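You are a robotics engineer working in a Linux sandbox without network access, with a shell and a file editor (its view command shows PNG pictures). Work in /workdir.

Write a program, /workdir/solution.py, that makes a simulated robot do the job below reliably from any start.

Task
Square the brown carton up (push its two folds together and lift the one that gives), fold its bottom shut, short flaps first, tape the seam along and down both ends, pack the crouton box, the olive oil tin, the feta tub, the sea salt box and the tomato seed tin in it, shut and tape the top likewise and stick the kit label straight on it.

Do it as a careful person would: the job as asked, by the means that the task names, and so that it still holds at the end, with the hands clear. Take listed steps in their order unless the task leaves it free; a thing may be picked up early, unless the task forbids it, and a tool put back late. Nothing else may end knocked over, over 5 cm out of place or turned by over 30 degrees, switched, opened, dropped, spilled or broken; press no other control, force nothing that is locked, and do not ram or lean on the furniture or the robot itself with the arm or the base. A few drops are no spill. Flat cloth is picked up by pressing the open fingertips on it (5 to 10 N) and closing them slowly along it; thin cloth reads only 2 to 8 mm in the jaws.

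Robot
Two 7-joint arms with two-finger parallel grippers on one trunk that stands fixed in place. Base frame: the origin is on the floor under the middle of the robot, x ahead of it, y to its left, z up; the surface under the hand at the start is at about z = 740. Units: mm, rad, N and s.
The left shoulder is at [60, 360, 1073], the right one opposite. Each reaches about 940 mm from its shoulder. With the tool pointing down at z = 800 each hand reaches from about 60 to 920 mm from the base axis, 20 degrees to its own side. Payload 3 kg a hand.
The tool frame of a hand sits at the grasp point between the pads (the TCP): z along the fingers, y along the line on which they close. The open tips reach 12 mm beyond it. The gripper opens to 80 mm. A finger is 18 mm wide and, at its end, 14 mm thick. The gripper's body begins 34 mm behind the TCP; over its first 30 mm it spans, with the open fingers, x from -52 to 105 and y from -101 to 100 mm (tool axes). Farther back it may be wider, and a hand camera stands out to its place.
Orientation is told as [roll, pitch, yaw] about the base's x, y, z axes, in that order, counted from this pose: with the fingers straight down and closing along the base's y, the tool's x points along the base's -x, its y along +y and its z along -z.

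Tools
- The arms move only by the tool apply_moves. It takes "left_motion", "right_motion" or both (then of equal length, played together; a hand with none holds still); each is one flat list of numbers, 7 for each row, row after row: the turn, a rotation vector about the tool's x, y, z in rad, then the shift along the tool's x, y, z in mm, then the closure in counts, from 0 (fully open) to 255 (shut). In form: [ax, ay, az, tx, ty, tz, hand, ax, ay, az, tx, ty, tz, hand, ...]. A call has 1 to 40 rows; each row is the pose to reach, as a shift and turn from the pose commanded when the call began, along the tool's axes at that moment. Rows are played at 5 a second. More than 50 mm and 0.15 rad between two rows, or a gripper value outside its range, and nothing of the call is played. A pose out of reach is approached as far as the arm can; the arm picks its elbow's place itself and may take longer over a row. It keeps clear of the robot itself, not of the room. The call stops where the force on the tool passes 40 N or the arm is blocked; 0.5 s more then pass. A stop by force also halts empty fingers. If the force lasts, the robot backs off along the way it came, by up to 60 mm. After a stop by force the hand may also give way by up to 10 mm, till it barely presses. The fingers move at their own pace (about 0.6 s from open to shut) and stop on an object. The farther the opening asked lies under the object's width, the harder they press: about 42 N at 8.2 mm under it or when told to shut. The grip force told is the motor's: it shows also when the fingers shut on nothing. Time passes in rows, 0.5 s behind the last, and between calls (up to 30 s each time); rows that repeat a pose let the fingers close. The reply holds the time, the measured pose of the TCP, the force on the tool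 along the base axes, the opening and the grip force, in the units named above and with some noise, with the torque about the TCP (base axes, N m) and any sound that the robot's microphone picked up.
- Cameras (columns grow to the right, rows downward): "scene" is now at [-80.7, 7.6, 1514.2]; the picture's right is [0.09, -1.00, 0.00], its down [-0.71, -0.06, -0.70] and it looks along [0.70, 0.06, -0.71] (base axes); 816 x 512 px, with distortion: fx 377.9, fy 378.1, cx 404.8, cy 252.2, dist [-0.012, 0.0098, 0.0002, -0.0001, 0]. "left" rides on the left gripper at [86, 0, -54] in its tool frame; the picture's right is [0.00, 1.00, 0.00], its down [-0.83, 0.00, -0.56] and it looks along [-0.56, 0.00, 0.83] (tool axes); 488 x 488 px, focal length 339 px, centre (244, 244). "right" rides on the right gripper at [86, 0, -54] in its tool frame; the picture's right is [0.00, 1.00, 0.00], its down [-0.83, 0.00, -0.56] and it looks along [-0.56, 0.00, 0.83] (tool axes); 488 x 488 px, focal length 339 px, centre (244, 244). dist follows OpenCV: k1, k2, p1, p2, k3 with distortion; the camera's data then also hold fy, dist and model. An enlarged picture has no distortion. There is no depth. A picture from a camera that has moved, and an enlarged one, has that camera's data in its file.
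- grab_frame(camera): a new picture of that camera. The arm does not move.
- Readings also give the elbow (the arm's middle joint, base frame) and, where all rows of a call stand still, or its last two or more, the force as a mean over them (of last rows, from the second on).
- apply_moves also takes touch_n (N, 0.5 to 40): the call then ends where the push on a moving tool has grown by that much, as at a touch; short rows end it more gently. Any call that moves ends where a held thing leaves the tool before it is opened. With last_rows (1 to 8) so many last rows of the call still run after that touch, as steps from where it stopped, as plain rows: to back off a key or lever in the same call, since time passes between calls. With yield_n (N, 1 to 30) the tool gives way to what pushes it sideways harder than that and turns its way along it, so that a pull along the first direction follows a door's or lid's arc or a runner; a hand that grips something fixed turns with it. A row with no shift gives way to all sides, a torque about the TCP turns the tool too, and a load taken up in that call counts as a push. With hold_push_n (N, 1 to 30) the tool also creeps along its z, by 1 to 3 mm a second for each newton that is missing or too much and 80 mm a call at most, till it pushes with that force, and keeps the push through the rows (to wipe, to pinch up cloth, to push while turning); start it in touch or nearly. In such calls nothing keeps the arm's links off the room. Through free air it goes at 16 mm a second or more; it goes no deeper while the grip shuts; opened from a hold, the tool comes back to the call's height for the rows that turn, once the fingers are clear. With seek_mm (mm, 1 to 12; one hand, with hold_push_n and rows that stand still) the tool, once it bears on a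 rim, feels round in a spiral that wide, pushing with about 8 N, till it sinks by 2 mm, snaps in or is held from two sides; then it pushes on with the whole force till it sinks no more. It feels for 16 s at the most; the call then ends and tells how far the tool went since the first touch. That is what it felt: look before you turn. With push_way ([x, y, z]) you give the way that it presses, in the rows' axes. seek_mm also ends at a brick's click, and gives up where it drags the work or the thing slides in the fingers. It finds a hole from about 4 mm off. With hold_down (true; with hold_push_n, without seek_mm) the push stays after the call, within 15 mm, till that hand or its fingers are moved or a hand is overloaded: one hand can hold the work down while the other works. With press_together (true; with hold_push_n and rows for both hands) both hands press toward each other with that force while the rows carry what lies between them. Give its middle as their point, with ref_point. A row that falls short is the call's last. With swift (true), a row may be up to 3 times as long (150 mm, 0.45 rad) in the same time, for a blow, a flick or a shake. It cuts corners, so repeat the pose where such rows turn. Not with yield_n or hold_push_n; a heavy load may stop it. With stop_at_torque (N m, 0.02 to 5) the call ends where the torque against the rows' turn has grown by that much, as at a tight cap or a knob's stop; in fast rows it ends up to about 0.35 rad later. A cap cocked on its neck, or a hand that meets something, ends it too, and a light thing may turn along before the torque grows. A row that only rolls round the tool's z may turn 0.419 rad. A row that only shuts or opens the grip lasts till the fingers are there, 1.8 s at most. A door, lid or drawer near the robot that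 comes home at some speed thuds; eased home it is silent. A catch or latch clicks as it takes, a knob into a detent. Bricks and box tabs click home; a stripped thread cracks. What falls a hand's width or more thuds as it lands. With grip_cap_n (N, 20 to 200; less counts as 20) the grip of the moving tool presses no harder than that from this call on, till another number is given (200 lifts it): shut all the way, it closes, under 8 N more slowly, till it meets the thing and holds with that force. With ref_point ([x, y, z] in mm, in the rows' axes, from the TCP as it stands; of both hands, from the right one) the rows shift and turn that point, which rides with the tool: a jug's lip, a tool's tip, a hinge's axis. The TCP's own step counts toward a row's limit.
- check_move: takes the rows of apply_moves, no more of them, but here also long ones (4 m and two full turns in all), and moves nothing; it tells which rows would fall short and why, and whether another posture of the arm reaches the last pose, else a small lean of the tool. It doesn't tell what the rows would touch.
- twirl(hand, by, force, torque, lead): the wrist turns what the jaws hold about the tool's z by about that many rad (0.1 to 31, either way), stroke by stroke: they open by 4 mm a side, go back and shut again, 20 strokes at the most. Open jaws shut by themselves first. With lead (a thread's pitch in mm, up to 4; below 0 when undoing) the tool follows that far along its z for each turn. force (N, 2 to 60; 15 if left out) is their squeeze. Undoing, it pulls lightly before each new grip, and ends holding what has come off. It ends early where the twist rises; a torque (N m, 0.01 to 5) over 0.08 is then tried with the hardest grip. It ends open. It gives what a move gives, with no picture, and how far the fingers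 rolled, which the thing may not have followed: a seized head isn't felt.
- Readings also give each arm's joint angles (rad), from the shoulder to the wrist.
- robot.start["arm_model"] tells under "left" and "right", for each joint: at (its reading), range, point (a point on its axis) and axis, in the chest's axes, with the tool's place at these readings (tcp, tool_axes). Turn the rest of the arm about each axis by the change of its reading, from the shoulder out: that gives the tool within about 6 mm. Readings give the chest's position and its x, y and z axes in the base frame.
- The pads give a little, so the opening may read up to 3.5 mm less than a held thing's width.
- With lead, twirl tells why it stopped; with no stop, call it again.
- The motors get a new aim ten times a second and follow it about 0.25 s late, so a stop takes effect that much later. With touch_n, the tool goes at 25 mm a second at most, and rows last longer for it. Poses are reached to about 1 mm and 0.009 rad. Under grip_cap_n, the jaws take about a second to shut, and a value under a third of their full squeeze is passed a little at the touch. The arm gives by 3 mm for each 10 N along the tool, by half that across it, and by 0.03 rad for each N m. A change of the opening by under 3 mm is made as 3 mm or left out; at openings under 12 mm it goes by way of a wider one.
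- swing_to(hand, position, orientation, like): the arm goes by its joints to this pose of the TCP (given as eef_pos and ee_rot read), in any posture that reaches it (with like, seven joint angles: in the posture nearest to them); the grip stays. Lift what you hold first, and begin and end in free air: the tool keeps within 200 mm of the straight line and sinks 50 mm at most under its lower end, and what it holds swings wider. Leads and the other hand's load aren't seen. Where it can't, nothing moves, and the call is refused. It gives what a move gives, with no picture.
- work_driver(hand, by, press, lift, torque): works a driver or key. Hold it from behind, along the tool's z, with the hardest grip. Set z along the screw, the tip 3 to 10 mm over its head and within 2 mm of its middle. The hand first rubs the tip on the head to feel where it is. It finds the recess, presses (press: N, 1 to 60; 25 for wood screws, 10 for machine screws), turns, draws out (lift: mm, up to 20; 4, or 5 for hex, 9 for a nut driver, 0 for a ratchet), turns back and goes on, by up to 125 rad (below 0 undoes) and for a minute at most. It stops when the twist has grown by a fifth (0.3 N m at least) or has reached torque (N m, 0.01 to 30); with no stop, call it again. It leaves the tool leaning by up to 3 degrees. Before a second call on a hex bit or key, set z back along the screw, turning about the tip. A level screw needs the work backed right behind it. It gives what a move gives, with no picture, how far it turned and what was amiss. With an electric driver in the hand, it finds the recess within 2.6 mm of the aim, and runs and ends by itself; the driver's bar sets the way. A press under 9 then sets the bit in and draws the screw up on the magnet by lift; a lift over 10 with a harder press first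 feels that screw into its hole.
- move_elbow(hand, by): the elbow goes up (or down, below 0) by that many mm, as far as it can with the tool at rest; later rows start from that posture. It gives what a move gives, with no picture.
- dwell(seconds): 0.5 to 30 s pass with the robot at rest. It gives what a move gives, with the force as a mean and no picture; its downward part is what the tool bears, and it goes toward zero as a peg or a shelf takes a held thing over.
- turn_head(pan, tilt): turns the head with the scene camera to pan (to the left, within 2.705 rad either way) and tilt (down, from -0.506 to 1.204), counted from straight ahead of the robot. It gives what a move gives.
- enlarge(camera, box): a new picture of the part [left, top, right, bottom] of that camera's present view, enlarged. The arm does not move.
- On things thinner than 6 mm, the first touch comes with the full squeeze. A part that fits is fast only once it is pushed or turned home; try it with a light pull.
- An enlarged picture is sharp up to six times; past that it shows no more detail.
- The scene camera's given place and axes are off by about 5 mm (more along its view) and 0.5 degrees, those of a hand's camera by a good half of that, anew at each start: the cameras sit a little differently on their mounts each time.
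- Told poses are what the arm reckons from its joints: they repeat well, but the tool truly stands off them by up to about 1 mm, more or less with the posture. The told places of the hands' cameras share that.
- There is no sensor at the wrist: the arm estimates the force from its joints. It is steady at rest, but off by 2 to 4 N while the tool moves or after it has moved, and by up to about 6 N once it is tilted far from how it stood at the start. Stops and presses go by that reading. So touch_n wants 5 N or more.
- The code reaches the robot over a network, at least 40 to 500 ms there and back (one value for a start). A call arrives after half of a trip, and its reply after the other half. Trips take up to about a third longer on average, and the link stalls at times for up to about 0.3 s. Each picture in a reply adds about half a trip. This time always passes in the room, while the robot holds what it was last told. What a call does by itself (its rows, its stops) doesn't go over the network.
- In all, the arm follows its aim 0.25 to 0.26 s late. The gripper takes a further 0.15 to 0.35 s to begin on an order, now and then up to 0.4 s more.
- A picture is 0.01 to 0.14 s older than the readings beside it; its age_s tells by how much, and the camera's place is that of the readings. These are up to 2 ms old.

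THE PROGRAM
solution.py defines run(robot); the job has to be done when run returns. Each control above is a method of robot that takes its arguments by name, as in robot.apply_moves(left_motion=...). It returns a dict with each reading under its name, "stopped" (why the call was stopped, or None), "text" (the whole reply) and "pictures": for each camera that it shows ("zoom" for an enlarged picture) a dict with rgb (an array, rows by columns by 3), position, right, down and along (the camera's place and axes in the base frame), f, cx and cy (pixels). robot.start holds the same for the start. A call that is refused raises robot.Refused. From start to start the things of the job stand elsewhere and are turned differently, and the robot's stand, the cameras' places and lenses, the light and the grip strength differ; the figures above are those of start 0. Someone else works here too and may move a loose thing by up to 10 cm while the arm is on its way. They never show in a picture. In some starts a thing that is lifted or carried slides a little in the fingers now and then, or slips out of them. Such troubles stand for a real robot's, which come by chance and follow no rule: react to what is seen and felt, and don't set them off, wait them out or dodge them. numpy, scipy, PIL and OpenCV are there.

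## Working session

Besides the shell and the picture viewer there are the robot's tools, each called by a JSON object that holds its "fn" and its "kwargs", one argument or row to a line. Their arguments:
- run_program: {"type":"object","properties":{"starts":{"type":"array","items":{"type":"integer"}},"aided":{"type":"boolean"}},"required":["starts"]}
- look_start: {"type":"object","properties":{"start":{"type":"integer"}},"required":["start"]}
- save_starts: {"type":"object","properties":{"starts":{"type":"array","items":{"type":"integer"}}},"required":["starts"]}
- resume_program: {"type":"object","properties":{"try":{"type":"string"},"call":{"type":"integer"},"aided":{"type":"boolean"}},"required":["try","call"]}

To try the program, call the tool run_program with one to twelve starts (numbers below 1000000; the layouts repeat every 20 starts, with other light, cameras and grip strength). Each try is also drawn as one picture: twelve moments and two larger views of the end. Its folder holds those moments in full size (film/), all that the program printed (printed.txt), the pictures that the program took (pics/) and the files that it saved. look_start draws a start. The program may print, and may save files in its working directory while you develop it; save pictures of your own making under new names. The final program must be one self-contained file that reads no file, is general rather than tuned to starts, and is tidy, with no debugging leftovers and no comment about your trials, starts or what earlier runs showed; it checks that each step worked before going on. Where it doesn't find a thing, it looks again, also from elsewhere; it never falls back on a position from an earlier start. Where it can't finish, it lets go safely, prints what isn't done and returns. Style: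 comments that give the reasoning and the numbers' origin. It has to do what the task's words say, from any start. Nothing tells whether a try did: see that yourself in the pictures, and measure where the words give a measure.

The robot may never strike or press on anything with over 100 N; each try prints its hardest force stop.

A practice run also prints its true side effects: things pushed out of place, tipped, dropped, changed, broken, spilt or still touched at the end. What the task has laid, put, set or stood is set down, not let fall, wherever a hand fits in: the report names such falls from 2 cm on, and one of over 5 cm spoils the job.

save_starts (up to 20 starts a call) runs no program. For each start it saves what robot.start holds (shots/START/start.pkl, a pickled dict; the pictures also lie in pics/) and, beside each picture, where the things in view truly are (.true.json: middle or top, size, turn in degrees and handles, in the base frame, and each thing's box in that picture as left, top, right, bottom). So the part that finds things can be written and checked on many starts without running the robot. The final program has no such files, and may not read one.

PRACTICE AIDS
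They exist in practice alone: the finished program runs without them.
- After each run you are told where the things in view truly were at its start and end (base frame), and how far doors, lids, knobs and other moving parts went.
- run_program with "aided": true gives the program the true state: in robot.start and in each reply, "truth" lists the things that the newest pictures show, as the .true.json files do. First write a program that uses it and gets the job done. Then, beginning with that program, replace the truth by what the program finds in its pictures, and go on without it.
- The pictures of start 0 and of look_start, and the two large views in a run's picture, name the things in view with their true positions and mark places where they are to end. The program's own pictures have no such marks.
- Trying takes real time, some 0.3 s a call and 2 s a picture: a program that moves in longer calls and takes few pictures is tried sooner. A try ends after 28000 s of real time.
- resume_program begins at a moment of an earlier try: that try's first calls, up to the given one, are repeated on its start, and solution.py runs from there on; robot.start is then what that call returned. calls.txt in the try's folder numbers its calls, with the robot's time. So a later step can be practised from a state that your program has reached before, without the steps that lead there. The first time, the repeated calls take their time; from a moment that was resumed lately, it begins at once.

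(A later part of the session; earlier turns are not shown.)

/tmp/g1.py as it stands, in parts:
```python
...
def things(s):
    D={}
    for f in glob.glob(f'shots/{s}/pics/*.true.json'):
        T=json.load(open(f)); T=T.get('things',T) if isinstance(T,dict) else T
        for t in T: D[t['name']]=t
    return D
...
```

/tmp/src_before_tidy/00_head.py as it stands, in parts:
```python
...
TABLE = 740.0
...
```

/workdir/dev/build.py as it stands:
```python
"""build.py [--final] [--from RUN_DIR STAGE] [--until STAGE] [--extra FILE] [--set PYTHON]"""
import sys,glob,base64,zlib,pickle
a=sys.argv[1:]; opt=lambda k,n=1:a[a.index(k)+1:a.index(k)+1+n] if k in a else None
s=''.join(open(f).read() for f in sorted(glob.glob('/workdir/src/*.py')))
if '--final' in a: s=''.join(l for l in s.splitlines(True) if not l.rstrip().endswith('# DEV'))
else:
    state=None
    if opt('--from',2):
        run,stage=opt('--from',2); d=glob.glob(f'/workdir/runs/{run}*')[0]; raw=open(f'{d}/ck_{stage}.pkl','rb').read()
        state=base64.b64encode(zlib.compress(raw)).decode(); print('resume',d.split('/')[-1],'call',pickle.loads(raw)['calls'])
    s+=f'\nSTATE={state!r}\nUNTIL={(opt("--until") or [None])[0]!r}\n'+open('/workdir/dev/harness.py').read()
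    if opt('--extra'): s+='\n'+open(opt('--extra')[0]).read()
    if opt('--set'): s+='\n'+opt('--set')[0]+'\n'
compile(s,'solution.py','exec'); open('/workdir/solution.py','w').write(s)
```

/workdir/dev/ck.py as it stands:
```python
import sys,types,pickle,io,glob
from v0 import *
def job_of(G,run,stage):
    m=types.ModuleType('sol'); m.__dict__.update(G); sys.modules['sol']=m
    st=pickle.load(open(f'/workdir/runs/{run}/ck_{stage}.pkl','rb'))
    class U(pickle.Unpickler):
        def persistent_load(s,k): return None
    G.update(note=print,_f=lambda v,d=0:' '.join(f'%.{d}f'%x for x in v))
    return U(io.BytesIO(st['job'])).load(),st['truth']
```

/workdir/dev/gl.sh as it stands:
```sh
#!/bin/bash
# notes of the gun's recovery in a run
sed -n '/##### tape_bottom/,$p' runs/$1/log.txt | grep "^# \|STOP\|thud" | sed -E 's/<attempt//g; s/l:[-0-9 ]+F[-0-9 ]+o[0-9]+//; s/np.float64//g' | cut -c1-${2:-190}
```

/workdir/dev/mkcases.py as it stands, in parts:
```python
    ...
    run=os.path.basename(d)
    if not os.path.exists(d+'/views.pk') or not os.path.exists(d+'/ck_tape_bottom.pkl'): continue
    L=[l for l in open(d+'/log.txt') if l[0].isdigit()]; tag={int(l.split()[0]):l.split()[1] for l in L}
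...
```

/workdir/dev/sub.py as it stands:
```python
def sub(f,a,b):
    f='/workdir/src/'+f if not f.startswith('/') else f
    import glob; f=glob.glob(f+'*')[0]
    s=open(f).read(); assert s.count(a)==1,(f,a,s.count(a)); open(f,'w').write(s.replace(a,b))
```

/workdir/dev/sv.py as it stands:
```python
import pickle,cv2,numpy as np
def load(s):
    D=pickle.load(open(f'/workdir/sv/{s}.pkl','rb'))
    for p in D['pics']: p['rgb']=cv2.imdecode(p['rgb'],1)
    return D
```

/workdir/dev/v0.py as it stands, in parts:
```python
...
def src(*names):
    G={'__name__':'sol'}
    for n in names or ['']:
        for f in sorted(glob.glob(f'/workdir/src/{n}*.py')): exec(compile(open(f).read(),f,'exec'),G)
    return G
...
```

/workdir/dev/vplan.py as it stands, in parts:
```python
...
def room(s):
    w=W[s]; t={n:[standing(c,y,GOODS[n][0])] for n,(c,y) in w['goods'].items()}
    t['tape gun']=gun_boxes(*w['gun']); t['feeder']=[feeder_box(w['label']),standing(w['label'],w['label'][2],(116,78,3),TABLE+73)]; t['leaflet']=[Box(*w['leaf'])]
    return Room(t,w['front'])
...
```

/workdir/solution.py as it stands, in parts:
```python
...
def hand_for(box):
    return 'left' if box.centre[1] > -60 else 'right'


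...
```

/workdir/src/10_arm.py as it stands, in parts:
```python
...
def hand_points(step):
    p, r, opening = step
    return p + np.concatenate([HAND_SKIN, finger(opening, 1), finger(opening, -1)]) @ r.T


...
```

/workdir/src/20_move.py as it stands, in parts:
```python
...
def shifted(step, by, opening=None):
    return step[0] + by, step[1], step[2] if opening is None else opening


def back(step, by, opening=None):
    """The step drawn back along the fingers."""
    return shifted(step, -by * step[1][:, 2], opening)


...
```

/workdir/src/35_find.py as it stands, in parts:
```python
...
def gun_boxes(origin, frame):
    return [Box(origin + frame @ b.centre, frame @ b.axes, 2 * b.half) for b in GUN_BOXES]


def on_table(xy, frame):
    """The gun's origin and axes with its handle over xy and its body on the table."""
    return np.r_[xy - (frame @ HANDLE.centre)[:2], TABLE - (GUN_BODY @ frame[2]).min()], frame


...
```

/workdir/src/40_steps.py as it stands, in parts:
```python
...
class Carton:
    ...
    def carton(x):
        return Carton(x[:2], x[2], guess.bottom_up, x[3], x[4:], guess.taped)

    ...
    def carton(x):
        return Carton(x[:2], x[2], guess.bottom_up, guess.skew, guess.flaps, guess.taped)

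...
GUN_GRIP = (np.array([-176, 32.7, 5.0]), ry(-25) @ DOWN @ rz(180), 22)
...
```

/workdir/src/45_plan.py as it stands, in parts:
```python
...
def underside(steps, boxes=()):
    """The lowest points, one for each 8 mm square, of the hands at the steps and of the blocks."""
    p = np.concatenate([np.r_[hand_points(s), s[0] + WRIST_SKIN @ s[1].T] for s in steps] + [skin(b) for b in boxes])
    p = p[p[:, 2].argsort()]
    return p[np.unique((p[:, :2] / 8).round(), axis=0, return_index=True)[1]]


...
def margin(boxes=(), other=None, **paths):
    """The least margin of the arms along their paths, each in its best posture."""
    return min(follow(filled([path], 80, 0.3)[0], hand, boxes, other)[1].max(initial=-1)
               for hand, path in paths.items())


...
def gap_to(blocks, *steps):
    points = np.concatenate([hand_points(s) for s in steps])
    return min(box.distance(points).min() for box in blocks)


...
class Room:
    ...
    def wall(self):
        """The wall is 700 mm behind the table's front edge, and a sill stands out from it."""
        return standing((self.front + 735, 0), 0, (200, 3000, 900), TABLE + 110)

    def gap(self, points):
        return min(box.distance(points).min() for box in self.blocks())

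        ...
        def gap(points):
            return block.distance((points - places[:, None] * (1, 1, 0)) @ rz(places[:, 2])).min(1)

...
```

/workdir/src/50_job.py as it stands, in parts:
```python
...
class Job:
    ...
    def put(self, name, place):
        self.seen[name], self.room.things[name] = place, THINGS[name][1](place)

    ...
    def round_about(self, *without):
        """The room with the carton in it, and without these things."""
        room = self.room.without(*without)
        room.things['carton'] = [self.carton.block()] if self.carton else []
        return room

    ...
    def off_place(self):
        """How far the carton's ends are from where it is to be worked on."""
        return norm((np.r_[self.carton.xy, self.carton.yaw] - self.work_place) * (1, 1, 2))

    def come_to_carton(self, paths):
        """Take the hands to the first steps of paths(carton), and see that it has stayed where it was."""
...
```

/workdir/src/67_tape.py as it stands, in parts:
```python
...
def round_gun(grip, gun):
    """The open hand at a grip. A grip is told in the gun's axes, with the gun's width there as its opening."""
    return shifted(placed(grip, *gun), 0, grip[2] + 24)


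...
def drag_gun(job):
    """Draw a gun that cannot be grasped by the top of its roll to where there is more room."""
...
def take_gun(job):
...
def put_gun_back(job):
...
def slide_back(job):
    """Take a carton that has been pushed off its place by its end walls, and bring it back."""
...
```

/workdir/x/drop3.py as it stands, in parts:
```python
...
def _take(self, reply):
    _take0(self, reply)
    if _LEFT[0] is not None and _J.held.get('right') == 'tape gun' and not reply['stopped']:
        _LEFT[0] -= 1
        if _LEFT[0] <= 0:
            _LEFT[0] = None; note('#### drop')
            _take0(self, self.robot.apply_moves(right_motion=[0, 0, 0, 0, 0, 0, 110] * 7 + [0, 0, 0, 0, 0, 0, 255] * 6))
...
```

View /workdir/runs/109_start13/f0291_fail.png

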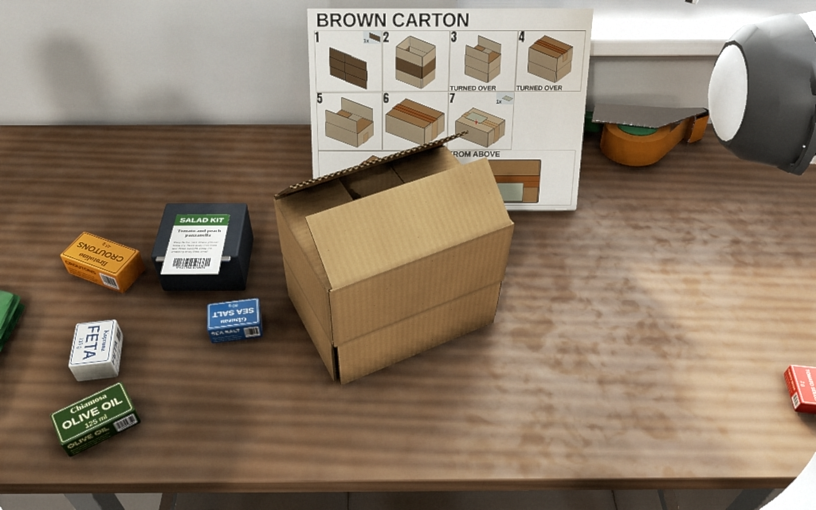

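```bash
cd /workdir; cat > /tmp/e.py <<'EOF'
from sub import sub
sub('67_', """        return (sum(min(room.gap(points + by * part), 70) for part in (0.3, 0.6, 1)) - 0.5 * abs(reach - 520)
                - 3 * max(0, job.room.front + 90 - (middle + by)[0]) - 3 * max(0, abs((middle + by)[1]) - 460))
""", """        return (sum(min(room.gap(points + by * part), 70) for part in (0.3, 0.6, 1))
                - np.interp(reach, (200, 520, 650, 1000), (160, 0, 65, 1300))  # far out, the hand cannot turn freely
                - 3 * max(0, job.room.front + 90 - (middle + by)[0]) - 3 * max(0, abs((middle + by)[1]) - 460))
""")
sub('67_', """    for lies, hand in itertools.product(sides, ('right', hand_for(job.room.things['tape gun'][0]))):
""", """    for lies, hand in itertools.product(sides, dict.fromkeys(['right', hand_for(job.room.things['tape gun'][0])])):
""")
sub('67_', """    zone = underside([step, away], gun_boxes(*gun) + gun_boxes(*on_table(np.zeros(2), np.eye(3))))
""", """    flat = on_table(np.zeros(2), np.eye(3))
    zone = underside([step, away, round_gun(GUN_GRIP, flat)], gun_boxes(*gun) + gun_boxes(*flat))
""")
sub('67_', """    if 'right' not in job.held:
        take_gun(job)
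    c = job.come_to_carton(lambda c: {""", """    if 'right' not in job.held:
        if job.off_place() > 30 and 'tape gun' in job.room.things:  # elsewhere the arms may have no room to cross
            slide_back(job)
        take_gun(job)
    c = job.come_to_carton(lambda c: {""")
sub('67_', """    if job.off_place() > 30:  # elsewhere the arms may have no room to cross
        put_gun_back(job)
        slide_back(job)
        raise""", """    if job.off_place() > 30:
        put_gun_back(job)
        raise""")
EOF
./py /tmp/e.py
cat > /tmp/t.py <<'EOF'
from v0 import *
from ck import job_of
G=src(); globals().update(G)
for run,poses in (('109_start13',[((853,-604,768),(-177,-6,-123)),((858,-495,766),(179,-4,-122)),((929,-414,767),(178,-3,-107))]),('109_start6',[((564,-300,769),(0,0,-20))])):
    job,truth=job_of(G,run,'tape_bottom')
    print(run,{k:(v[0].centre.round(),v[0].half) for k,v in job.room.things.items() if k in('leaflet',)})
    for c,e in poses:
        F=Rotation.from_euler('xyz',e,degrees=True).as_matrix(); job.put('tape gun',(np.array(c)-F@(-141.5,49.5,0),F))
        if run.endswith('6'):
            for xy,yaw in (((570,-15),27.6),((592,-59),19.6)):
                job.carton=G['Carton'](np.array(xy,float),yaw,True,0,job.carton.flaps,False)
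                step,blocks=round_gun(GUN_GRIP,job.seen['tape gun']),job.blocks('tape gun')+[job.room.wall()]
                path=[shifted(back(step,70),60*Z),back(step,70),step]
                print(xy,gap_to(blocks,*path),hand_points(step)[:,2].min()-TABLE,margin(blocks,right=path))
            continue
        class Stop(Exception): pass
        def go(*a,**k): print('  margin',margin(job.round_about('tape gun').blocks()+[job.room.wall()],**k),gap_to(job.round_about('tape gun').blocks(),*k['right'])); raise Stop
        job.go=go
        try: drag_gun(job)
        except Stop: pass
EOF
./py /tmp/t.py
```

```text
109_start13 {'leaflet': (array([ 868., -108.,  847.]), array([ 60. , 210. , 148.5]))}
drag gun 824 -629 814 -78 78 0
  margin 0.3845145536922466 135.8491843058874
drag gun 830 -520 811 -95 55 0
  margin 0.39257912631035136 70.1060095347921
drag gun 908 -446 811 -110 0 0
  margin 0.04139581874845766 26.12649827982858
109_start6 {'leaflet': (array([910., -67., 847.]), array([ 60. , 210. , 148.5]))}
(570, -15) 34.20936465424436 19.320742199893857 0.373062084461774
(592, -59) -1.1421676734476165 19.320742199893857 0.373062084461774
```

```bash
cd /workdir; grep -n "STOP" runs/109_start11/log.txt | cut -c1-230 | head -20; n=$(grep -n "passed its limit" runs/109_start11/log.txt | head -1 | cut -d: -f1); sed -n "$((n-8)),$((n+22))p" runs/109_start11/log.txt | cut -c1-250
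```

```text
592:522 move<press<drag<draw_out<pick<set_aside<attempt<clear_for<turn_upright<attempt t885.4 l:611 171 785 F 1 -0 1 o12 r:379 -540 1100 F -0 0 -1 o80 STOP stopped in row 2 (left hand): the force on the tool passed its limit at 40
593:523 move<press<drag<draw_out<pick<set_aside<attempt<clear_for<turn_upright<attempt t886.6 l:611 172 786 F 1 1 1 o12 r:379 -540 1100 F -1 0 -1 o80 STOP stopped in row 2 (left hand): the force on the tool passed its limit at 40 
594:524 move<press<drag<draw_out<pick<set_aside<attempt<clear_for<turn_upright<attempt t888.1 l:611 172 786 F 1 0 2 o12 r:379 -540 1100 F -1 1 -1 o80 STOP stopped in row 2 (left hand): the force on the tool passed its limit at 40 
595:525 move<press<drag<draw_out<pick<set_aside<attempt<clear_for<turn_upright<attempt t889.2 l:611 173 786 F 0 1 2 o12 r:379 -540 1100 F -1 1 -1 o80 STOP stopped in row 2 (left hand): the force on the tool passed its limit at 40 
596:526 move<press<drag<draw_out<pick<set_aside<attempt<clear_for<turn_upright<attempt t890.5 l:611 173 786 F -0 1 2 o11 r:379 -540 1100 F -1 1 -1 o80 STOP stopped in row 2 (left hand): the force on the tool passed its limit at 40
1394:1228 move<lay_label<attempt<stick_label<attempt t2026.8 l:482 -25 872 F 0 -2 2 o0 r:380 -540 1100 F 1 -1 -1 o80 STOP stopped in row 6 (left hand): the force on the tool changed by as much as was asked; the commanded pose now 
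514 swing<travel<go<draw_out<pick<set_aside<attempt<clear_for<turn_upright<attempt t875.7 l:476 305 863 F 0 1 2 o69 r:379 -540 1100 F -0 0 1 o80
515 swing<travel<go<draw_out<pick<set_aside<attempt<clear_for<turn_upright<attempt t877.1 l:547 243 854 F 1 0 2 o69 r:379 -540 1100 F -0 0 -0 o80
516 swing<travel<go<draw_out<pick<set_aside<attempt<clear_for<turn_upright<attempt t878.6 l:611 171 854 F 1 1 1 o69 r:379 -540 1100 F 0 0 -1 o80
517 move<travel<go<draw_out<pick<set_aside<attempt<clear_for<turn_upright<attempt t879.6 l:610 171 854 F 1 1 1 o53 r:379 -540 1100 F 0 0 -1 o80
518 hand<look<draw_out<pick<set_aside<attempt<clear_for<turn_upright<attempt 
519 move<drag<draw_out<pick<set_aside<attempt<clear_for<turn_upright<attempt t881.5 l:611 171 798 F 1 0 1 o17 r:379 -540 1100 F -0 0 -1 o80
520 move<drag<draw_out<pick<set_aside<attempt<clear_for<turn_upright<attempt t883.2 l:611 171 788 F 1 1 2 o12 r:379 -540 1100 F -0 0 -1 o80
521 move<press<drag<draw_out<pick<set_aside<attempt<clear_for<turn_upright<attempt t884.2 l:611 171 787 F 2 -0 2 o12 r:379 -540 1100 F -0 0 -1 o80
522 move<press<drag<draw_out<pick<set_aside<attempt<clear_for<turn_upright<attempt t885.4 l:611 171 785 F 1 -0 1 o12 r:379 -540 1100 F -0 0 -1 o80 STOP stopped in row 2 (left hand): the force on the tool passed its limit at 40 N (the readings are fro
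523 move<press<drag<draw_out<pick<set_aside<attempt<clear_for<turn_upright<attempt t886.6 l:611 172 786 F 1 1 1 o12 r:379 -540 1100 F -1 0 -1 o80 STOP stopped in row 2 (left hand): the force on the tool passed its limit at 40 N (the readings are from
524 move<press<drag<draw_out<pick<set_aside<attempt<clear_for<turn_upright<attempt t888.1 l:611 172 786 F 1 0 2 o12 r:379 -540 1100 F -1 1 -1 o80 STOP stopped in row 2 (left hand): the force on the tool passed its limit at 40 N (the readings are from
525 move<press<drag<draw_out<pick<set_aside<attempt<clear_for<turn_upright<attempt t889.2 l:611 173 786 F 0 1 2 o12 r:379 -540 1100 F -1 1 -1 o80 STOP stopped in row 2 (left hand): the force on the tool passed its limit at 40 N (the readings are from
526 move<press<drag<draw_out<pick<set_aside<attempt<clear_for<turn_upright<attempt t890.5 l:611 173 786 F -0 1 2 o11 r:379 -540 1100 F -1 1 -1 o80 STOP stopped in row 2 (left hand): the force on the tool passed its limit at 40 N (the readings are fro
527 move<press<drag<draw_out<pick<set_aside<attempt<clear_for<turn_upright<attempt t891.5 l:612 174 786 F 1 0 3 o12 r:379 -540 1100 F -1 1 -1 o80
528 move<press<drag<draw_out<pick<set_aside<attempt<clear_for<turn_upright<attempt t892.5 l:612 173 786 F -1 2 8 o12 r:379 -540 1100 F -1 1 -1 o80
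529 move<drag<draw_out<pick<set_aside<attempt<clear_for<turn_upright<attempt t896.2 l:492 233 782 F 2 -1 1 o12 r:379 -540 1100 F 0 1 -1 o80 [salt at 544 205 756 y27 t0 d73]
530 move<nudge<drag<draw_out<pick<set_aside<attempt<clear_for<turn_upright<attempt t897.5 l:492 233 794 F 1 2 1 o12 r:379 -540 1100 F 0 1 -1 o80
531 move<nudge<drag<draw_out<pick<set_aside<attempt<clear_for<turn_upright<attempt t898.7 l:492 233 884 F 2 0 2 o12 r:379 -540 1100 F -2 -0 0 o80
532 swing<travel<go<pick<set_aside<attempt<clear_for<turn_upright<attempt t900.7 l:484 242 870 F 0 0 2 o12 r:379 -540 1100 F 0 0 -1 o80
533 swing<travel<go<pick<set_aside<attempt<clear_for<turn_upright<attempt t902.6 l:478 255 857 F 2 -1 2 o12 r:379 -540 1100 F 0 0 -1 o80
534 swing<travel<go<pick<set_aside<attempt<clear_for<turn_upright<attempt t904.3 l:491 231 837 F -0 2 2 o12 r:379 -540 1100 F 1 0 -1 o80
535 move<travel<go<pick<set_aside<attempt<clear_for<turn_upright<attempt t905.9 l:490 230 837 F 0 -0 1 o60 r:379 -540 1100 F 1 0 -1 o80
536 move<jaws<pick<set_aside<attempt<clear_for<turn_upright<attempt t906.7 l:490 230 837 F 0 -0 1 o60 r:379 -540 1100 F 1 0 -1 o80
537 hand<look<pick<set_aside<attempt<clear_for<turn_upright<attempt 
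538 swing<travel<go<draw_out<pick<set_aside<attempt<clear_for<turn_upright<attempt t909.0 l:512 279 862 F 1 0 -0 o60 r:379 -540 1100 F 0 1 -1 o80
539 swing<travel<go<draw_out<pick<set_aside<attempt<clear_for<turn_upright<attempt t910.8 l:528 241 856 F 2 -0 1 o60 r:379 -540 1100 F 0 0 -0 o80
540 swing<travel<go<draw_out<pick<set_aside<attempt<clear_for<turn_upright<attempt t912.6 l:542 205 854 F 1 0 1 o60 r:379 -540 1100 F -1 -0 -0 o80
541 move<travel<go<draw_out<pick<set_aside<attempt<clear_for<turn_upright<attempt t914.1 l:542 205 854 F 1 0 2 o12 r:379 -540 1100 F -1 -0 -1 o80
542 hand<look<draw_out<pick<set_aside<attempt<clear_for<turn_upright<attempt 
543 move<drag<draw_out<pick<set_aside<attempt<clear_for<turn_upright<attempt t915.8 l:546 205 798 F 0 1 2 o12 r:379 -540 1100 F 0 -1 0 o80
544 move<drag<draw_out<pick<set_aside<attempt<clear_for<turn_upright<attempt t917.5 l:546 205 788 F 0 0 2 o12 r:379 -540 1100 F 0 -1 -0 o80
```

```bash
cd /workdir; ./py dev/build.py --extra x/drop3.py --set "SEED=2;TRIPS=(1,1);IN_TAPING=0;SHOVE=1"
```

```text
(no output)
```

{"fn": "run_program", "kwargs": {
  "starts": [6,13],
  "aided": true
}}

```text
start 6: the program ran to its end; ended at 649 s after 375 calls; force stops 0; side effects: none; picture: runs/110_start6/film.png
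truly, at the start (base frame, mm): brown carton middle [439.0, 71.0, 742.0], turned -76.0 degrees; crouton box middle [488.0, 268.0, 760.0], turned 18.0 degrees; brown carton inside top [395.0, 61.0, 828.0], turned -76.0 degrees; olive oil tin middle [455.0, 385.0, 756.0], turned 98.0 degrees; feta tub middle [560.0, 428.0, 758.0], turned 161.0 degrees; sea salt box middle [661.0, 156.0, 756.0], turned -101.0 degrees; tomato seed tin middle [422.0, -479.0, 751.0], turned -116.0 degrees; kit label middle [695.0, 320.0, 815.0], turned -115.0 degrees; brown carton back top flap middle [570.0, -72.0, 752.0], turned to 0.0 degrees (shut 90.0, open 0.0); brown carton back wall middle [478.0, -94.0, 752.0], turned to 178.0 degrees (shut 90.0, open 0.0); brown carton back bottom flap middle [387.0, -116.0, 752.0], turned to 0.0 degrees (shut 90.0, open 0.0); brown carton front top flap middle [530.0, 93.0, 742.0], turned to 0.0 degrees (shut 90.0, open 0.0); green tape gun middle [564.0, -299.0, 769.0], turned -20.0 degrees; brown carton left top flap middle [518.0, 126.0, 749.0], turned to 0.0 degrees (shut 90.0, open 0.0); brown carton left wall middle [430.0, 105.0, 749.0], turned to 2.0 degrees (shut 90.0, open 0.0); folded green t-shirt middle [516.0, 635.0, 771.0], turned -89.0 degrees
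truly, at the end (base frame, mm): brown carton middle [493.0, -57.0, 876.0], turned -62.0 degrees; crouton box middle [544.0, 324.0, 760.0], turned 168.0 degrees; olive oil tin middle [455.0, 385.0, 756.0], turned 98.0 degrees; feta tub middle [560.0, 428.0, 758.0], turned 161.0 degrees; sea salt box middle [661.0, 156.0, 756.0], turned -101.0 degrees; tomato seed tin middle [422.0, -479.0, 751.0], turned -116.0 degrees; kit label middle [695.0, 320.0, 815.0], turned -115.0 degrees; chive seedling middle [644.0, -658.0, 794.0], turned -90.0 degrees; basil seedling middle [644.0, -730.0, 791.0], turned -90.0 degrees; planter pot middle [519.0, -645.0, 769.0], turned -90.0 degrees; purple basil seedling middle [644.0, -802.0, 791.0], turned -90.0 degrees; planter pot middle [519.0, -731.0, 769.0], turned -90.0 degrees; seedling holder middle [644.0, -730.0, 754.0], turned -90.0 degrees; folded green t-shirt middle [516.0, 635.0, 771.0], turned -89.0 degrees; planter pot middle [519.0, -817.0, 769.0], turned -90.0 degrees; folded green t-shirt middle [519.0, 639.0, 750.0], turned -91.0 degrees
truly, parts that move: brown carton back top flap turns from 90 (shut) to 0 (open) degrees: 0 at the start, 0 to 2.5 on the way, 2.5 at the end; brown carton back wall turns from 90 (shut) to 0 (open) degrees: 178 at the start, 45 to 178 on the way, 89.9 at the end; brown carton back bottom flap turns from 90 (shut) to 0 (open) degrees: 0 at the start, -0.6 to 90.3 on the way, 46.4 at the end; brown carton front top flap turns from 90 (shut) to 0 (open) degrees: 0 at the start, -2.2 to 0.6 on the way, -1 at the end; brown carton left top flap turns from 90 (shut) to 0 (open) degrees: 0 at the start, 0 to 0 on the way, 0 at the end; brown carton left wall turns from 90 (shut) to 0 (open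) degrees: 2 at the start, 2 to 135 on the way, 90.1 at the end; brown carton right bottom flap turns from 90 (shut) to 0 (open) degrees: -0 at the start, -0 to 99.8 on the way, 87.5 at the end; brown carton right wall turns from 90 (shut) to 0 (open) degrees: 2 at the start, 2 to 135 on the way, 90.1 at the end
FAILED in tape_bottom call 373 Unfinished('cannot find the tape gun') ['attempt:1876', 'tape:3096', 'attempt:1876', 'both:3095', 'put_gun_back:2562', 'take_gun:2546', 'find_again:1927', 'find_lost_gun:2373']
calls 374 refused 1 t 640.5 wall 572

start 13: the program ran to its end; ended at 2472 s after 1542 calls; force stops 1, the hardest at 40 N; side effects: none; picture: runs/110_start13/film.png
truly, at the start (base frame, mm): brown carton middle [469.0, 5.0, 742.0], turned -90.0 degrees; crouton box middle [374.0, 187.0, 760.0], turned 36.0 degrees; brown carton inside top [424.0, 5.0, 828.0], turned -90.0 degrees; olive oil tin middle [361.0, 344.0, 756.0], turned -58.0 degrees; feta tub middle [463.0, 369.0, 758.0], turned -172.0 degrees; sea salt box middle [513.0, 194.0, 756.0], turned 99.0 degrees; tomato seed tin middle [400.0, -553.0, 751.0], turned 172.0 degrees; kit label middle [604.0, 250.0, 815.0], turned -90.0 degrees; label feeder middle [630.0, 250.0, 777.0], turned -90.0 degrees; brown carton back wall middle [469.0, -165.0, 752.0], turned to 178.0 degrees (shut 90.0, open 0.0); brown carton left wall middle [469.0, 40.0, 749.0], turned to 2.0 degrees (shut 90.0, open 0.0); brown carton back top flap middle [563.0, -165.0, 752.0], turned to 0.0 degrees (shut 90.0, open 0.0); brown carton front top flap middle [563.0, 5.0, 742.0], turned to 0.0 degrees (shut 90.0, open 0.0); brown carton back bottom flap middle [375.0, -165.0, 752.0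], turned to 0.0 degrees (shut 90.0, open 0.0); brown carton left top flap middle [559.0, 40.0, 749.0], turned to 0.0 degrees (shut 90.0, open 0.0); brown carton front bottom flap middle [375.0, 5.0, 742.0], turned to 0.0 degrees (shut 90.0, open 0.0)
truly, at the end (base frame, mm): brown carton middle [612.0, -32.0, 792.0], turned -70.0 degrees; kit label middle [492.0, -81.0, 845.0], turned -160.0 degrees; folded green t-shirt middle [466.0, 585.0, 771.0], turned -89.0 degrees; folded green t-shirt middle [469.0, 590.0, 750.0], turned -91.0 degrees; planter pot middle [469.0, -695.0, 769.0], turned -90.0 degrees; green tape gun middle [499.0, -408.0, 769.0], turned 2.0 degrees; chive seedling middle [594.0, -708.0, 794.0], turned -90.0 degrees; planter pot middle [469.0, -781.0, 769.0], turned -90.0 degrees; basil seedling middle [594.0, -780.0, 791.0], turned -90.0 degrees
truly, parts that move: brown carton back wall turns from 90 (shut) to 0 (open) degrees: 178 at the start, 45 to 178 on the way, 90 at the end; brown carton left wall turns from 90 (shut) to 0 (open) degrees: 2 at the start, 2 to 135 on the way, 90 at the end; brown carton back top flap turns from 90 (shut) to 0 (open) degrees: 0 at the start, -0.2 to 90.3 on the way, 90.2 at the end; brown carton front top flap turns from 90 (shut) to 0 (open) degrees: 0 at the start, -1 to 90.3 on the way, 90.1 at the end; brown carton back bottom flap turns from 90 (shut) to 0 (open) degrees: 0 at the start, -0.6 to 90.3 on the way, 90 at the end; brown carton left top flap turns from 90 (shut) to 0 (open) degrees: 0 at the start, -0.2 to 98.9 on the way, 89.9 at the end; brown carton front bottom flap turns from 90 (shut) to 0 (open) degrees: 0 at the start, 0 to 90.3 on the way, 90 at the end; brown carton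 right wall turns from 90 (shut) to 0 (open) degrees: 2 at the start, 2 to 135 on the way, 90 at the end
ALL DONE
calls 1534 refused 8 t 2472.2 wall 2280
```

```bash
cd /workdir; dev/gl.sh 110_start6 | head -40; ls runs/110_start6; echo; dev/gl.sh 110_start13 | grep -v "^# carton\|^# held\|^# wall\|^# corner\|^# top\|^# end" | head -50
```

```text
# gun 563 -300 769 0 0 -20 true [564.0, -299.0, 769.0] -20.0 0
# #### drop
187 _take<swing<travel<go<_trip<both<tape t342.3  r:661 -185 1070 F -2 2 0 o0 heard: thud [tape at 689 -256 767 y-178 t176]
# AGAIN both (right hand): the held thing left the tool ['both:3094', '_trip:3083', 'go:1895', 'travel:541', '<genexpr>:541', 'swing:517']
# glimpse 649 -208 782 0.69
# glimpse 738 -256 785 0.39
# glimpse 749 360 835 0.39
# glimpse 593 -218 777 0.34
# glimpse 749 360 835 0.40
# glimpse 741 -248 782 0.31
# glimpse 579 -690 789 0.09
# FAILED in tape_bottom call 373 Unfinished('cannot find the tape gun') ['attempt:1876', 'tape:3096', 'attempt:1876', 'both:3095', 'put_gun_back:2562', 'take_gun:2546', 'find_again:1927', 'f
calls.txt
ck_shut_bottom.pkl
ck_square_up.pkl
ck_stand_square.pkl
ck_survey.pkl
ck_tape_bottom.pkl
f0374_fail.png
film
film.png
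log.txt
pics
printed.txt
solution.py
views.pk
views.pkl

# gun 499 -406 769 0 0 2 true [498.0, -406.0, 769.0] 2.0 0
# #### drop
201 _take<move<_trip<both<tape t369.3  r:646 -211 1057 F 4 -1 0 o0 heard: thud
# AGAIN both (right hand): the held thing left the tool ['both:3094', '_trip:3084', 'move:448']
# glimpse 532 -436 792 0.68
# gun 559 -412 767 178 -4 103 true [558.0, -412.0, 767.0] 103.0 176
# carry gun right 2 [(17, '441 -398 42', set()), (17, '441 -398 42', set()), (26, '441 -428 82', set()), (20, '441 -428 62', set())]
# refit gun q0.50
252 move<nudge<grasp_gun<carry_gun<take_gun<put_gun_back<both<tape t450.1  r:554 -467 796 F 0 2 -3 o0 STOP stopped in row 4 (right hand): the held thing left the tool; the commanded pose is 
# AGAIN both (right hand): the held thing left the tool ['both:3095', 'put_gun_back:2562', 'take_gun:2554', 'carry_gun:2493', 'grasp_gun:2422', 'nudge:481', 'move:448']
# glimpse 522 -424 801 0.66
# gun 558 -414 767 178 -4 105 true [558.0, -415.0, 767.0] 105.0 176
# carry gun right 2 [(17, '441 -398 42', set()), (17, '441 -398 42', set()), (26, '441 -428 82', set()), (20, '441 -428 62', set())]
# refit gun q0.51
# glimpse 450 -398 801 0.61
# gun 459 -398 792 -90 -19 69 true [458.0, -399.0, 789.0] 69.0 90
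# carry gun right 3 [(0, '411 -428 2', set()), (0, '411 -428 2', set()), (0, '411 -428 2', set()), (0, '411 -428 2', set())]
# refit gun q0.61
356 move<nudge<grasp_gun<carry_gun<take_gun<put_gun_back<both<tape t618.1  r:438 -454 900 F 0 2 -3 o24 STOP stopped in row 5 (right hand): the held thing left the tool; the commanded pose is
# AGAIN both (right hand): the held thing left the tool ['both:3095', 'put_gun_back:2562', 'take_gun:2554', 'carry_gun:2493', 'grasp_gun:2423', 'nudge:481', 'move:448']
# glimpse 465 -404 820 0.54
# gun 464 -402 816 -90 25 64 true [461.0, -403.0, 817.0] 64.0 90
# carry gun right 3 [(0, '411 -428 2', set()), (0, '411 -428 2', set()), (0, '411 -428 2', set()), (0, '411 -428 2', set())]
# refit gun q0.61
409 move<carry_gun<take_gun<put_gun_back<both<tape t704.0  r:447 -429 842 F -0 1 -3 o34 STOP stopped in row 5 (right hand): the force on the tool changed by as much as was asked; the command
# glimpse 477 -427 772 0.51
# gun 475 -421 769 -0 -1 12 true [473.0, -421.0, 769.0] 12.0 0
# #### home -3 1 0 2.0 0
# #### shove 530 20 22
# slide back 549 -12 27 530 20 22 [((0.37), 0, -12), ((0.39), 0, -35), ((0.39), 180, 12), ((0.39), 180, 35), ((0.39), 180, 55)]
# slide back 529 20 22 550 -20 25 [((0.33), 0, -12), ((0.34), 0, -35), ((0.35), 180, 12), ((0.34), 180, 35), ((0.39), 180, 55)]
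# gun 499 -408 769 0 0 2 true [496.0, -407.0, 769.0] 2.0 0
# gun grip 1.6 -1.5 -1.4 q0.62
# gun off -0.1 0.3 0.3 | handle -0.4 -0.6 -1.1 True
# -40 129.5 -56.0 F 1 3 -4 T 0.8 -0.1 0.0 | -1 1 16 0 True
# taped 1.00 1.00 1.00 0.76 0.51 0.50
# turn 850 [545 -23 25] 0  [550 -60 30] 44  [550 -60 20] 20 
731 move<lower_in<put_in<pack t1215.8  r:380 -540 1100 F 0 2 -2 o79 STOP stopped in row 5 (left hand): the force on the tool changed by as much as was asked; the commanded pose now li
# lowered level 784.0 569.6 -32.7 788.5 1 -1 -0 1.2 0.9 -0.6 1.7 0.5 0.9 0.8
# packed crouton box 25 91 765 2 40 true 25 90 767 -180 0
# lowered level 784.0 583.6 -68.3 783.4 1 -0 -1 1.1 0.8 -0.4 1.7 0.7 0.6 0.6
# packed olive oil tin 26 -89 761 0 32 true 26 -90 763 -179 0
# lowered level 784.0 579.0 -51.4 783.5 -1 1 -1 -0.1 1.1 1.0 1.7 -1.1 1.0 1.6
# packed feta tub 25 1 763 -1 36 true 25 -1 762 -180 0
816 move<press<drag<draw_out<pick<put_in<pack t1351.4  r:380 -540 1100 F 2 2 -2 o79 STOP stopped in row 2 (left hand): the force on the tool passed its limit at 40 N (the readings are from a
# lowered level 808.3 578.8 -51.5 808.6 -1 -0 -2 0.6 0.7 0.1 1.8 -0.1 0.7 1.0
# packed sea salt box 25 0 797 -0 32 true 24 -0 796 0 0
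# lowered level 830.1 580.2 -50.0 830.1 2 2 -2 0.4 0.5 0.1 2.0 -0.1 0.6 0.3
# packed tomato seed tin 27 0 824 0 22 true 26 1 823 -179 0
# gun 499 -408 769 0 0 2 true [500.0, -407.0, 769.0] 2.0 0
```

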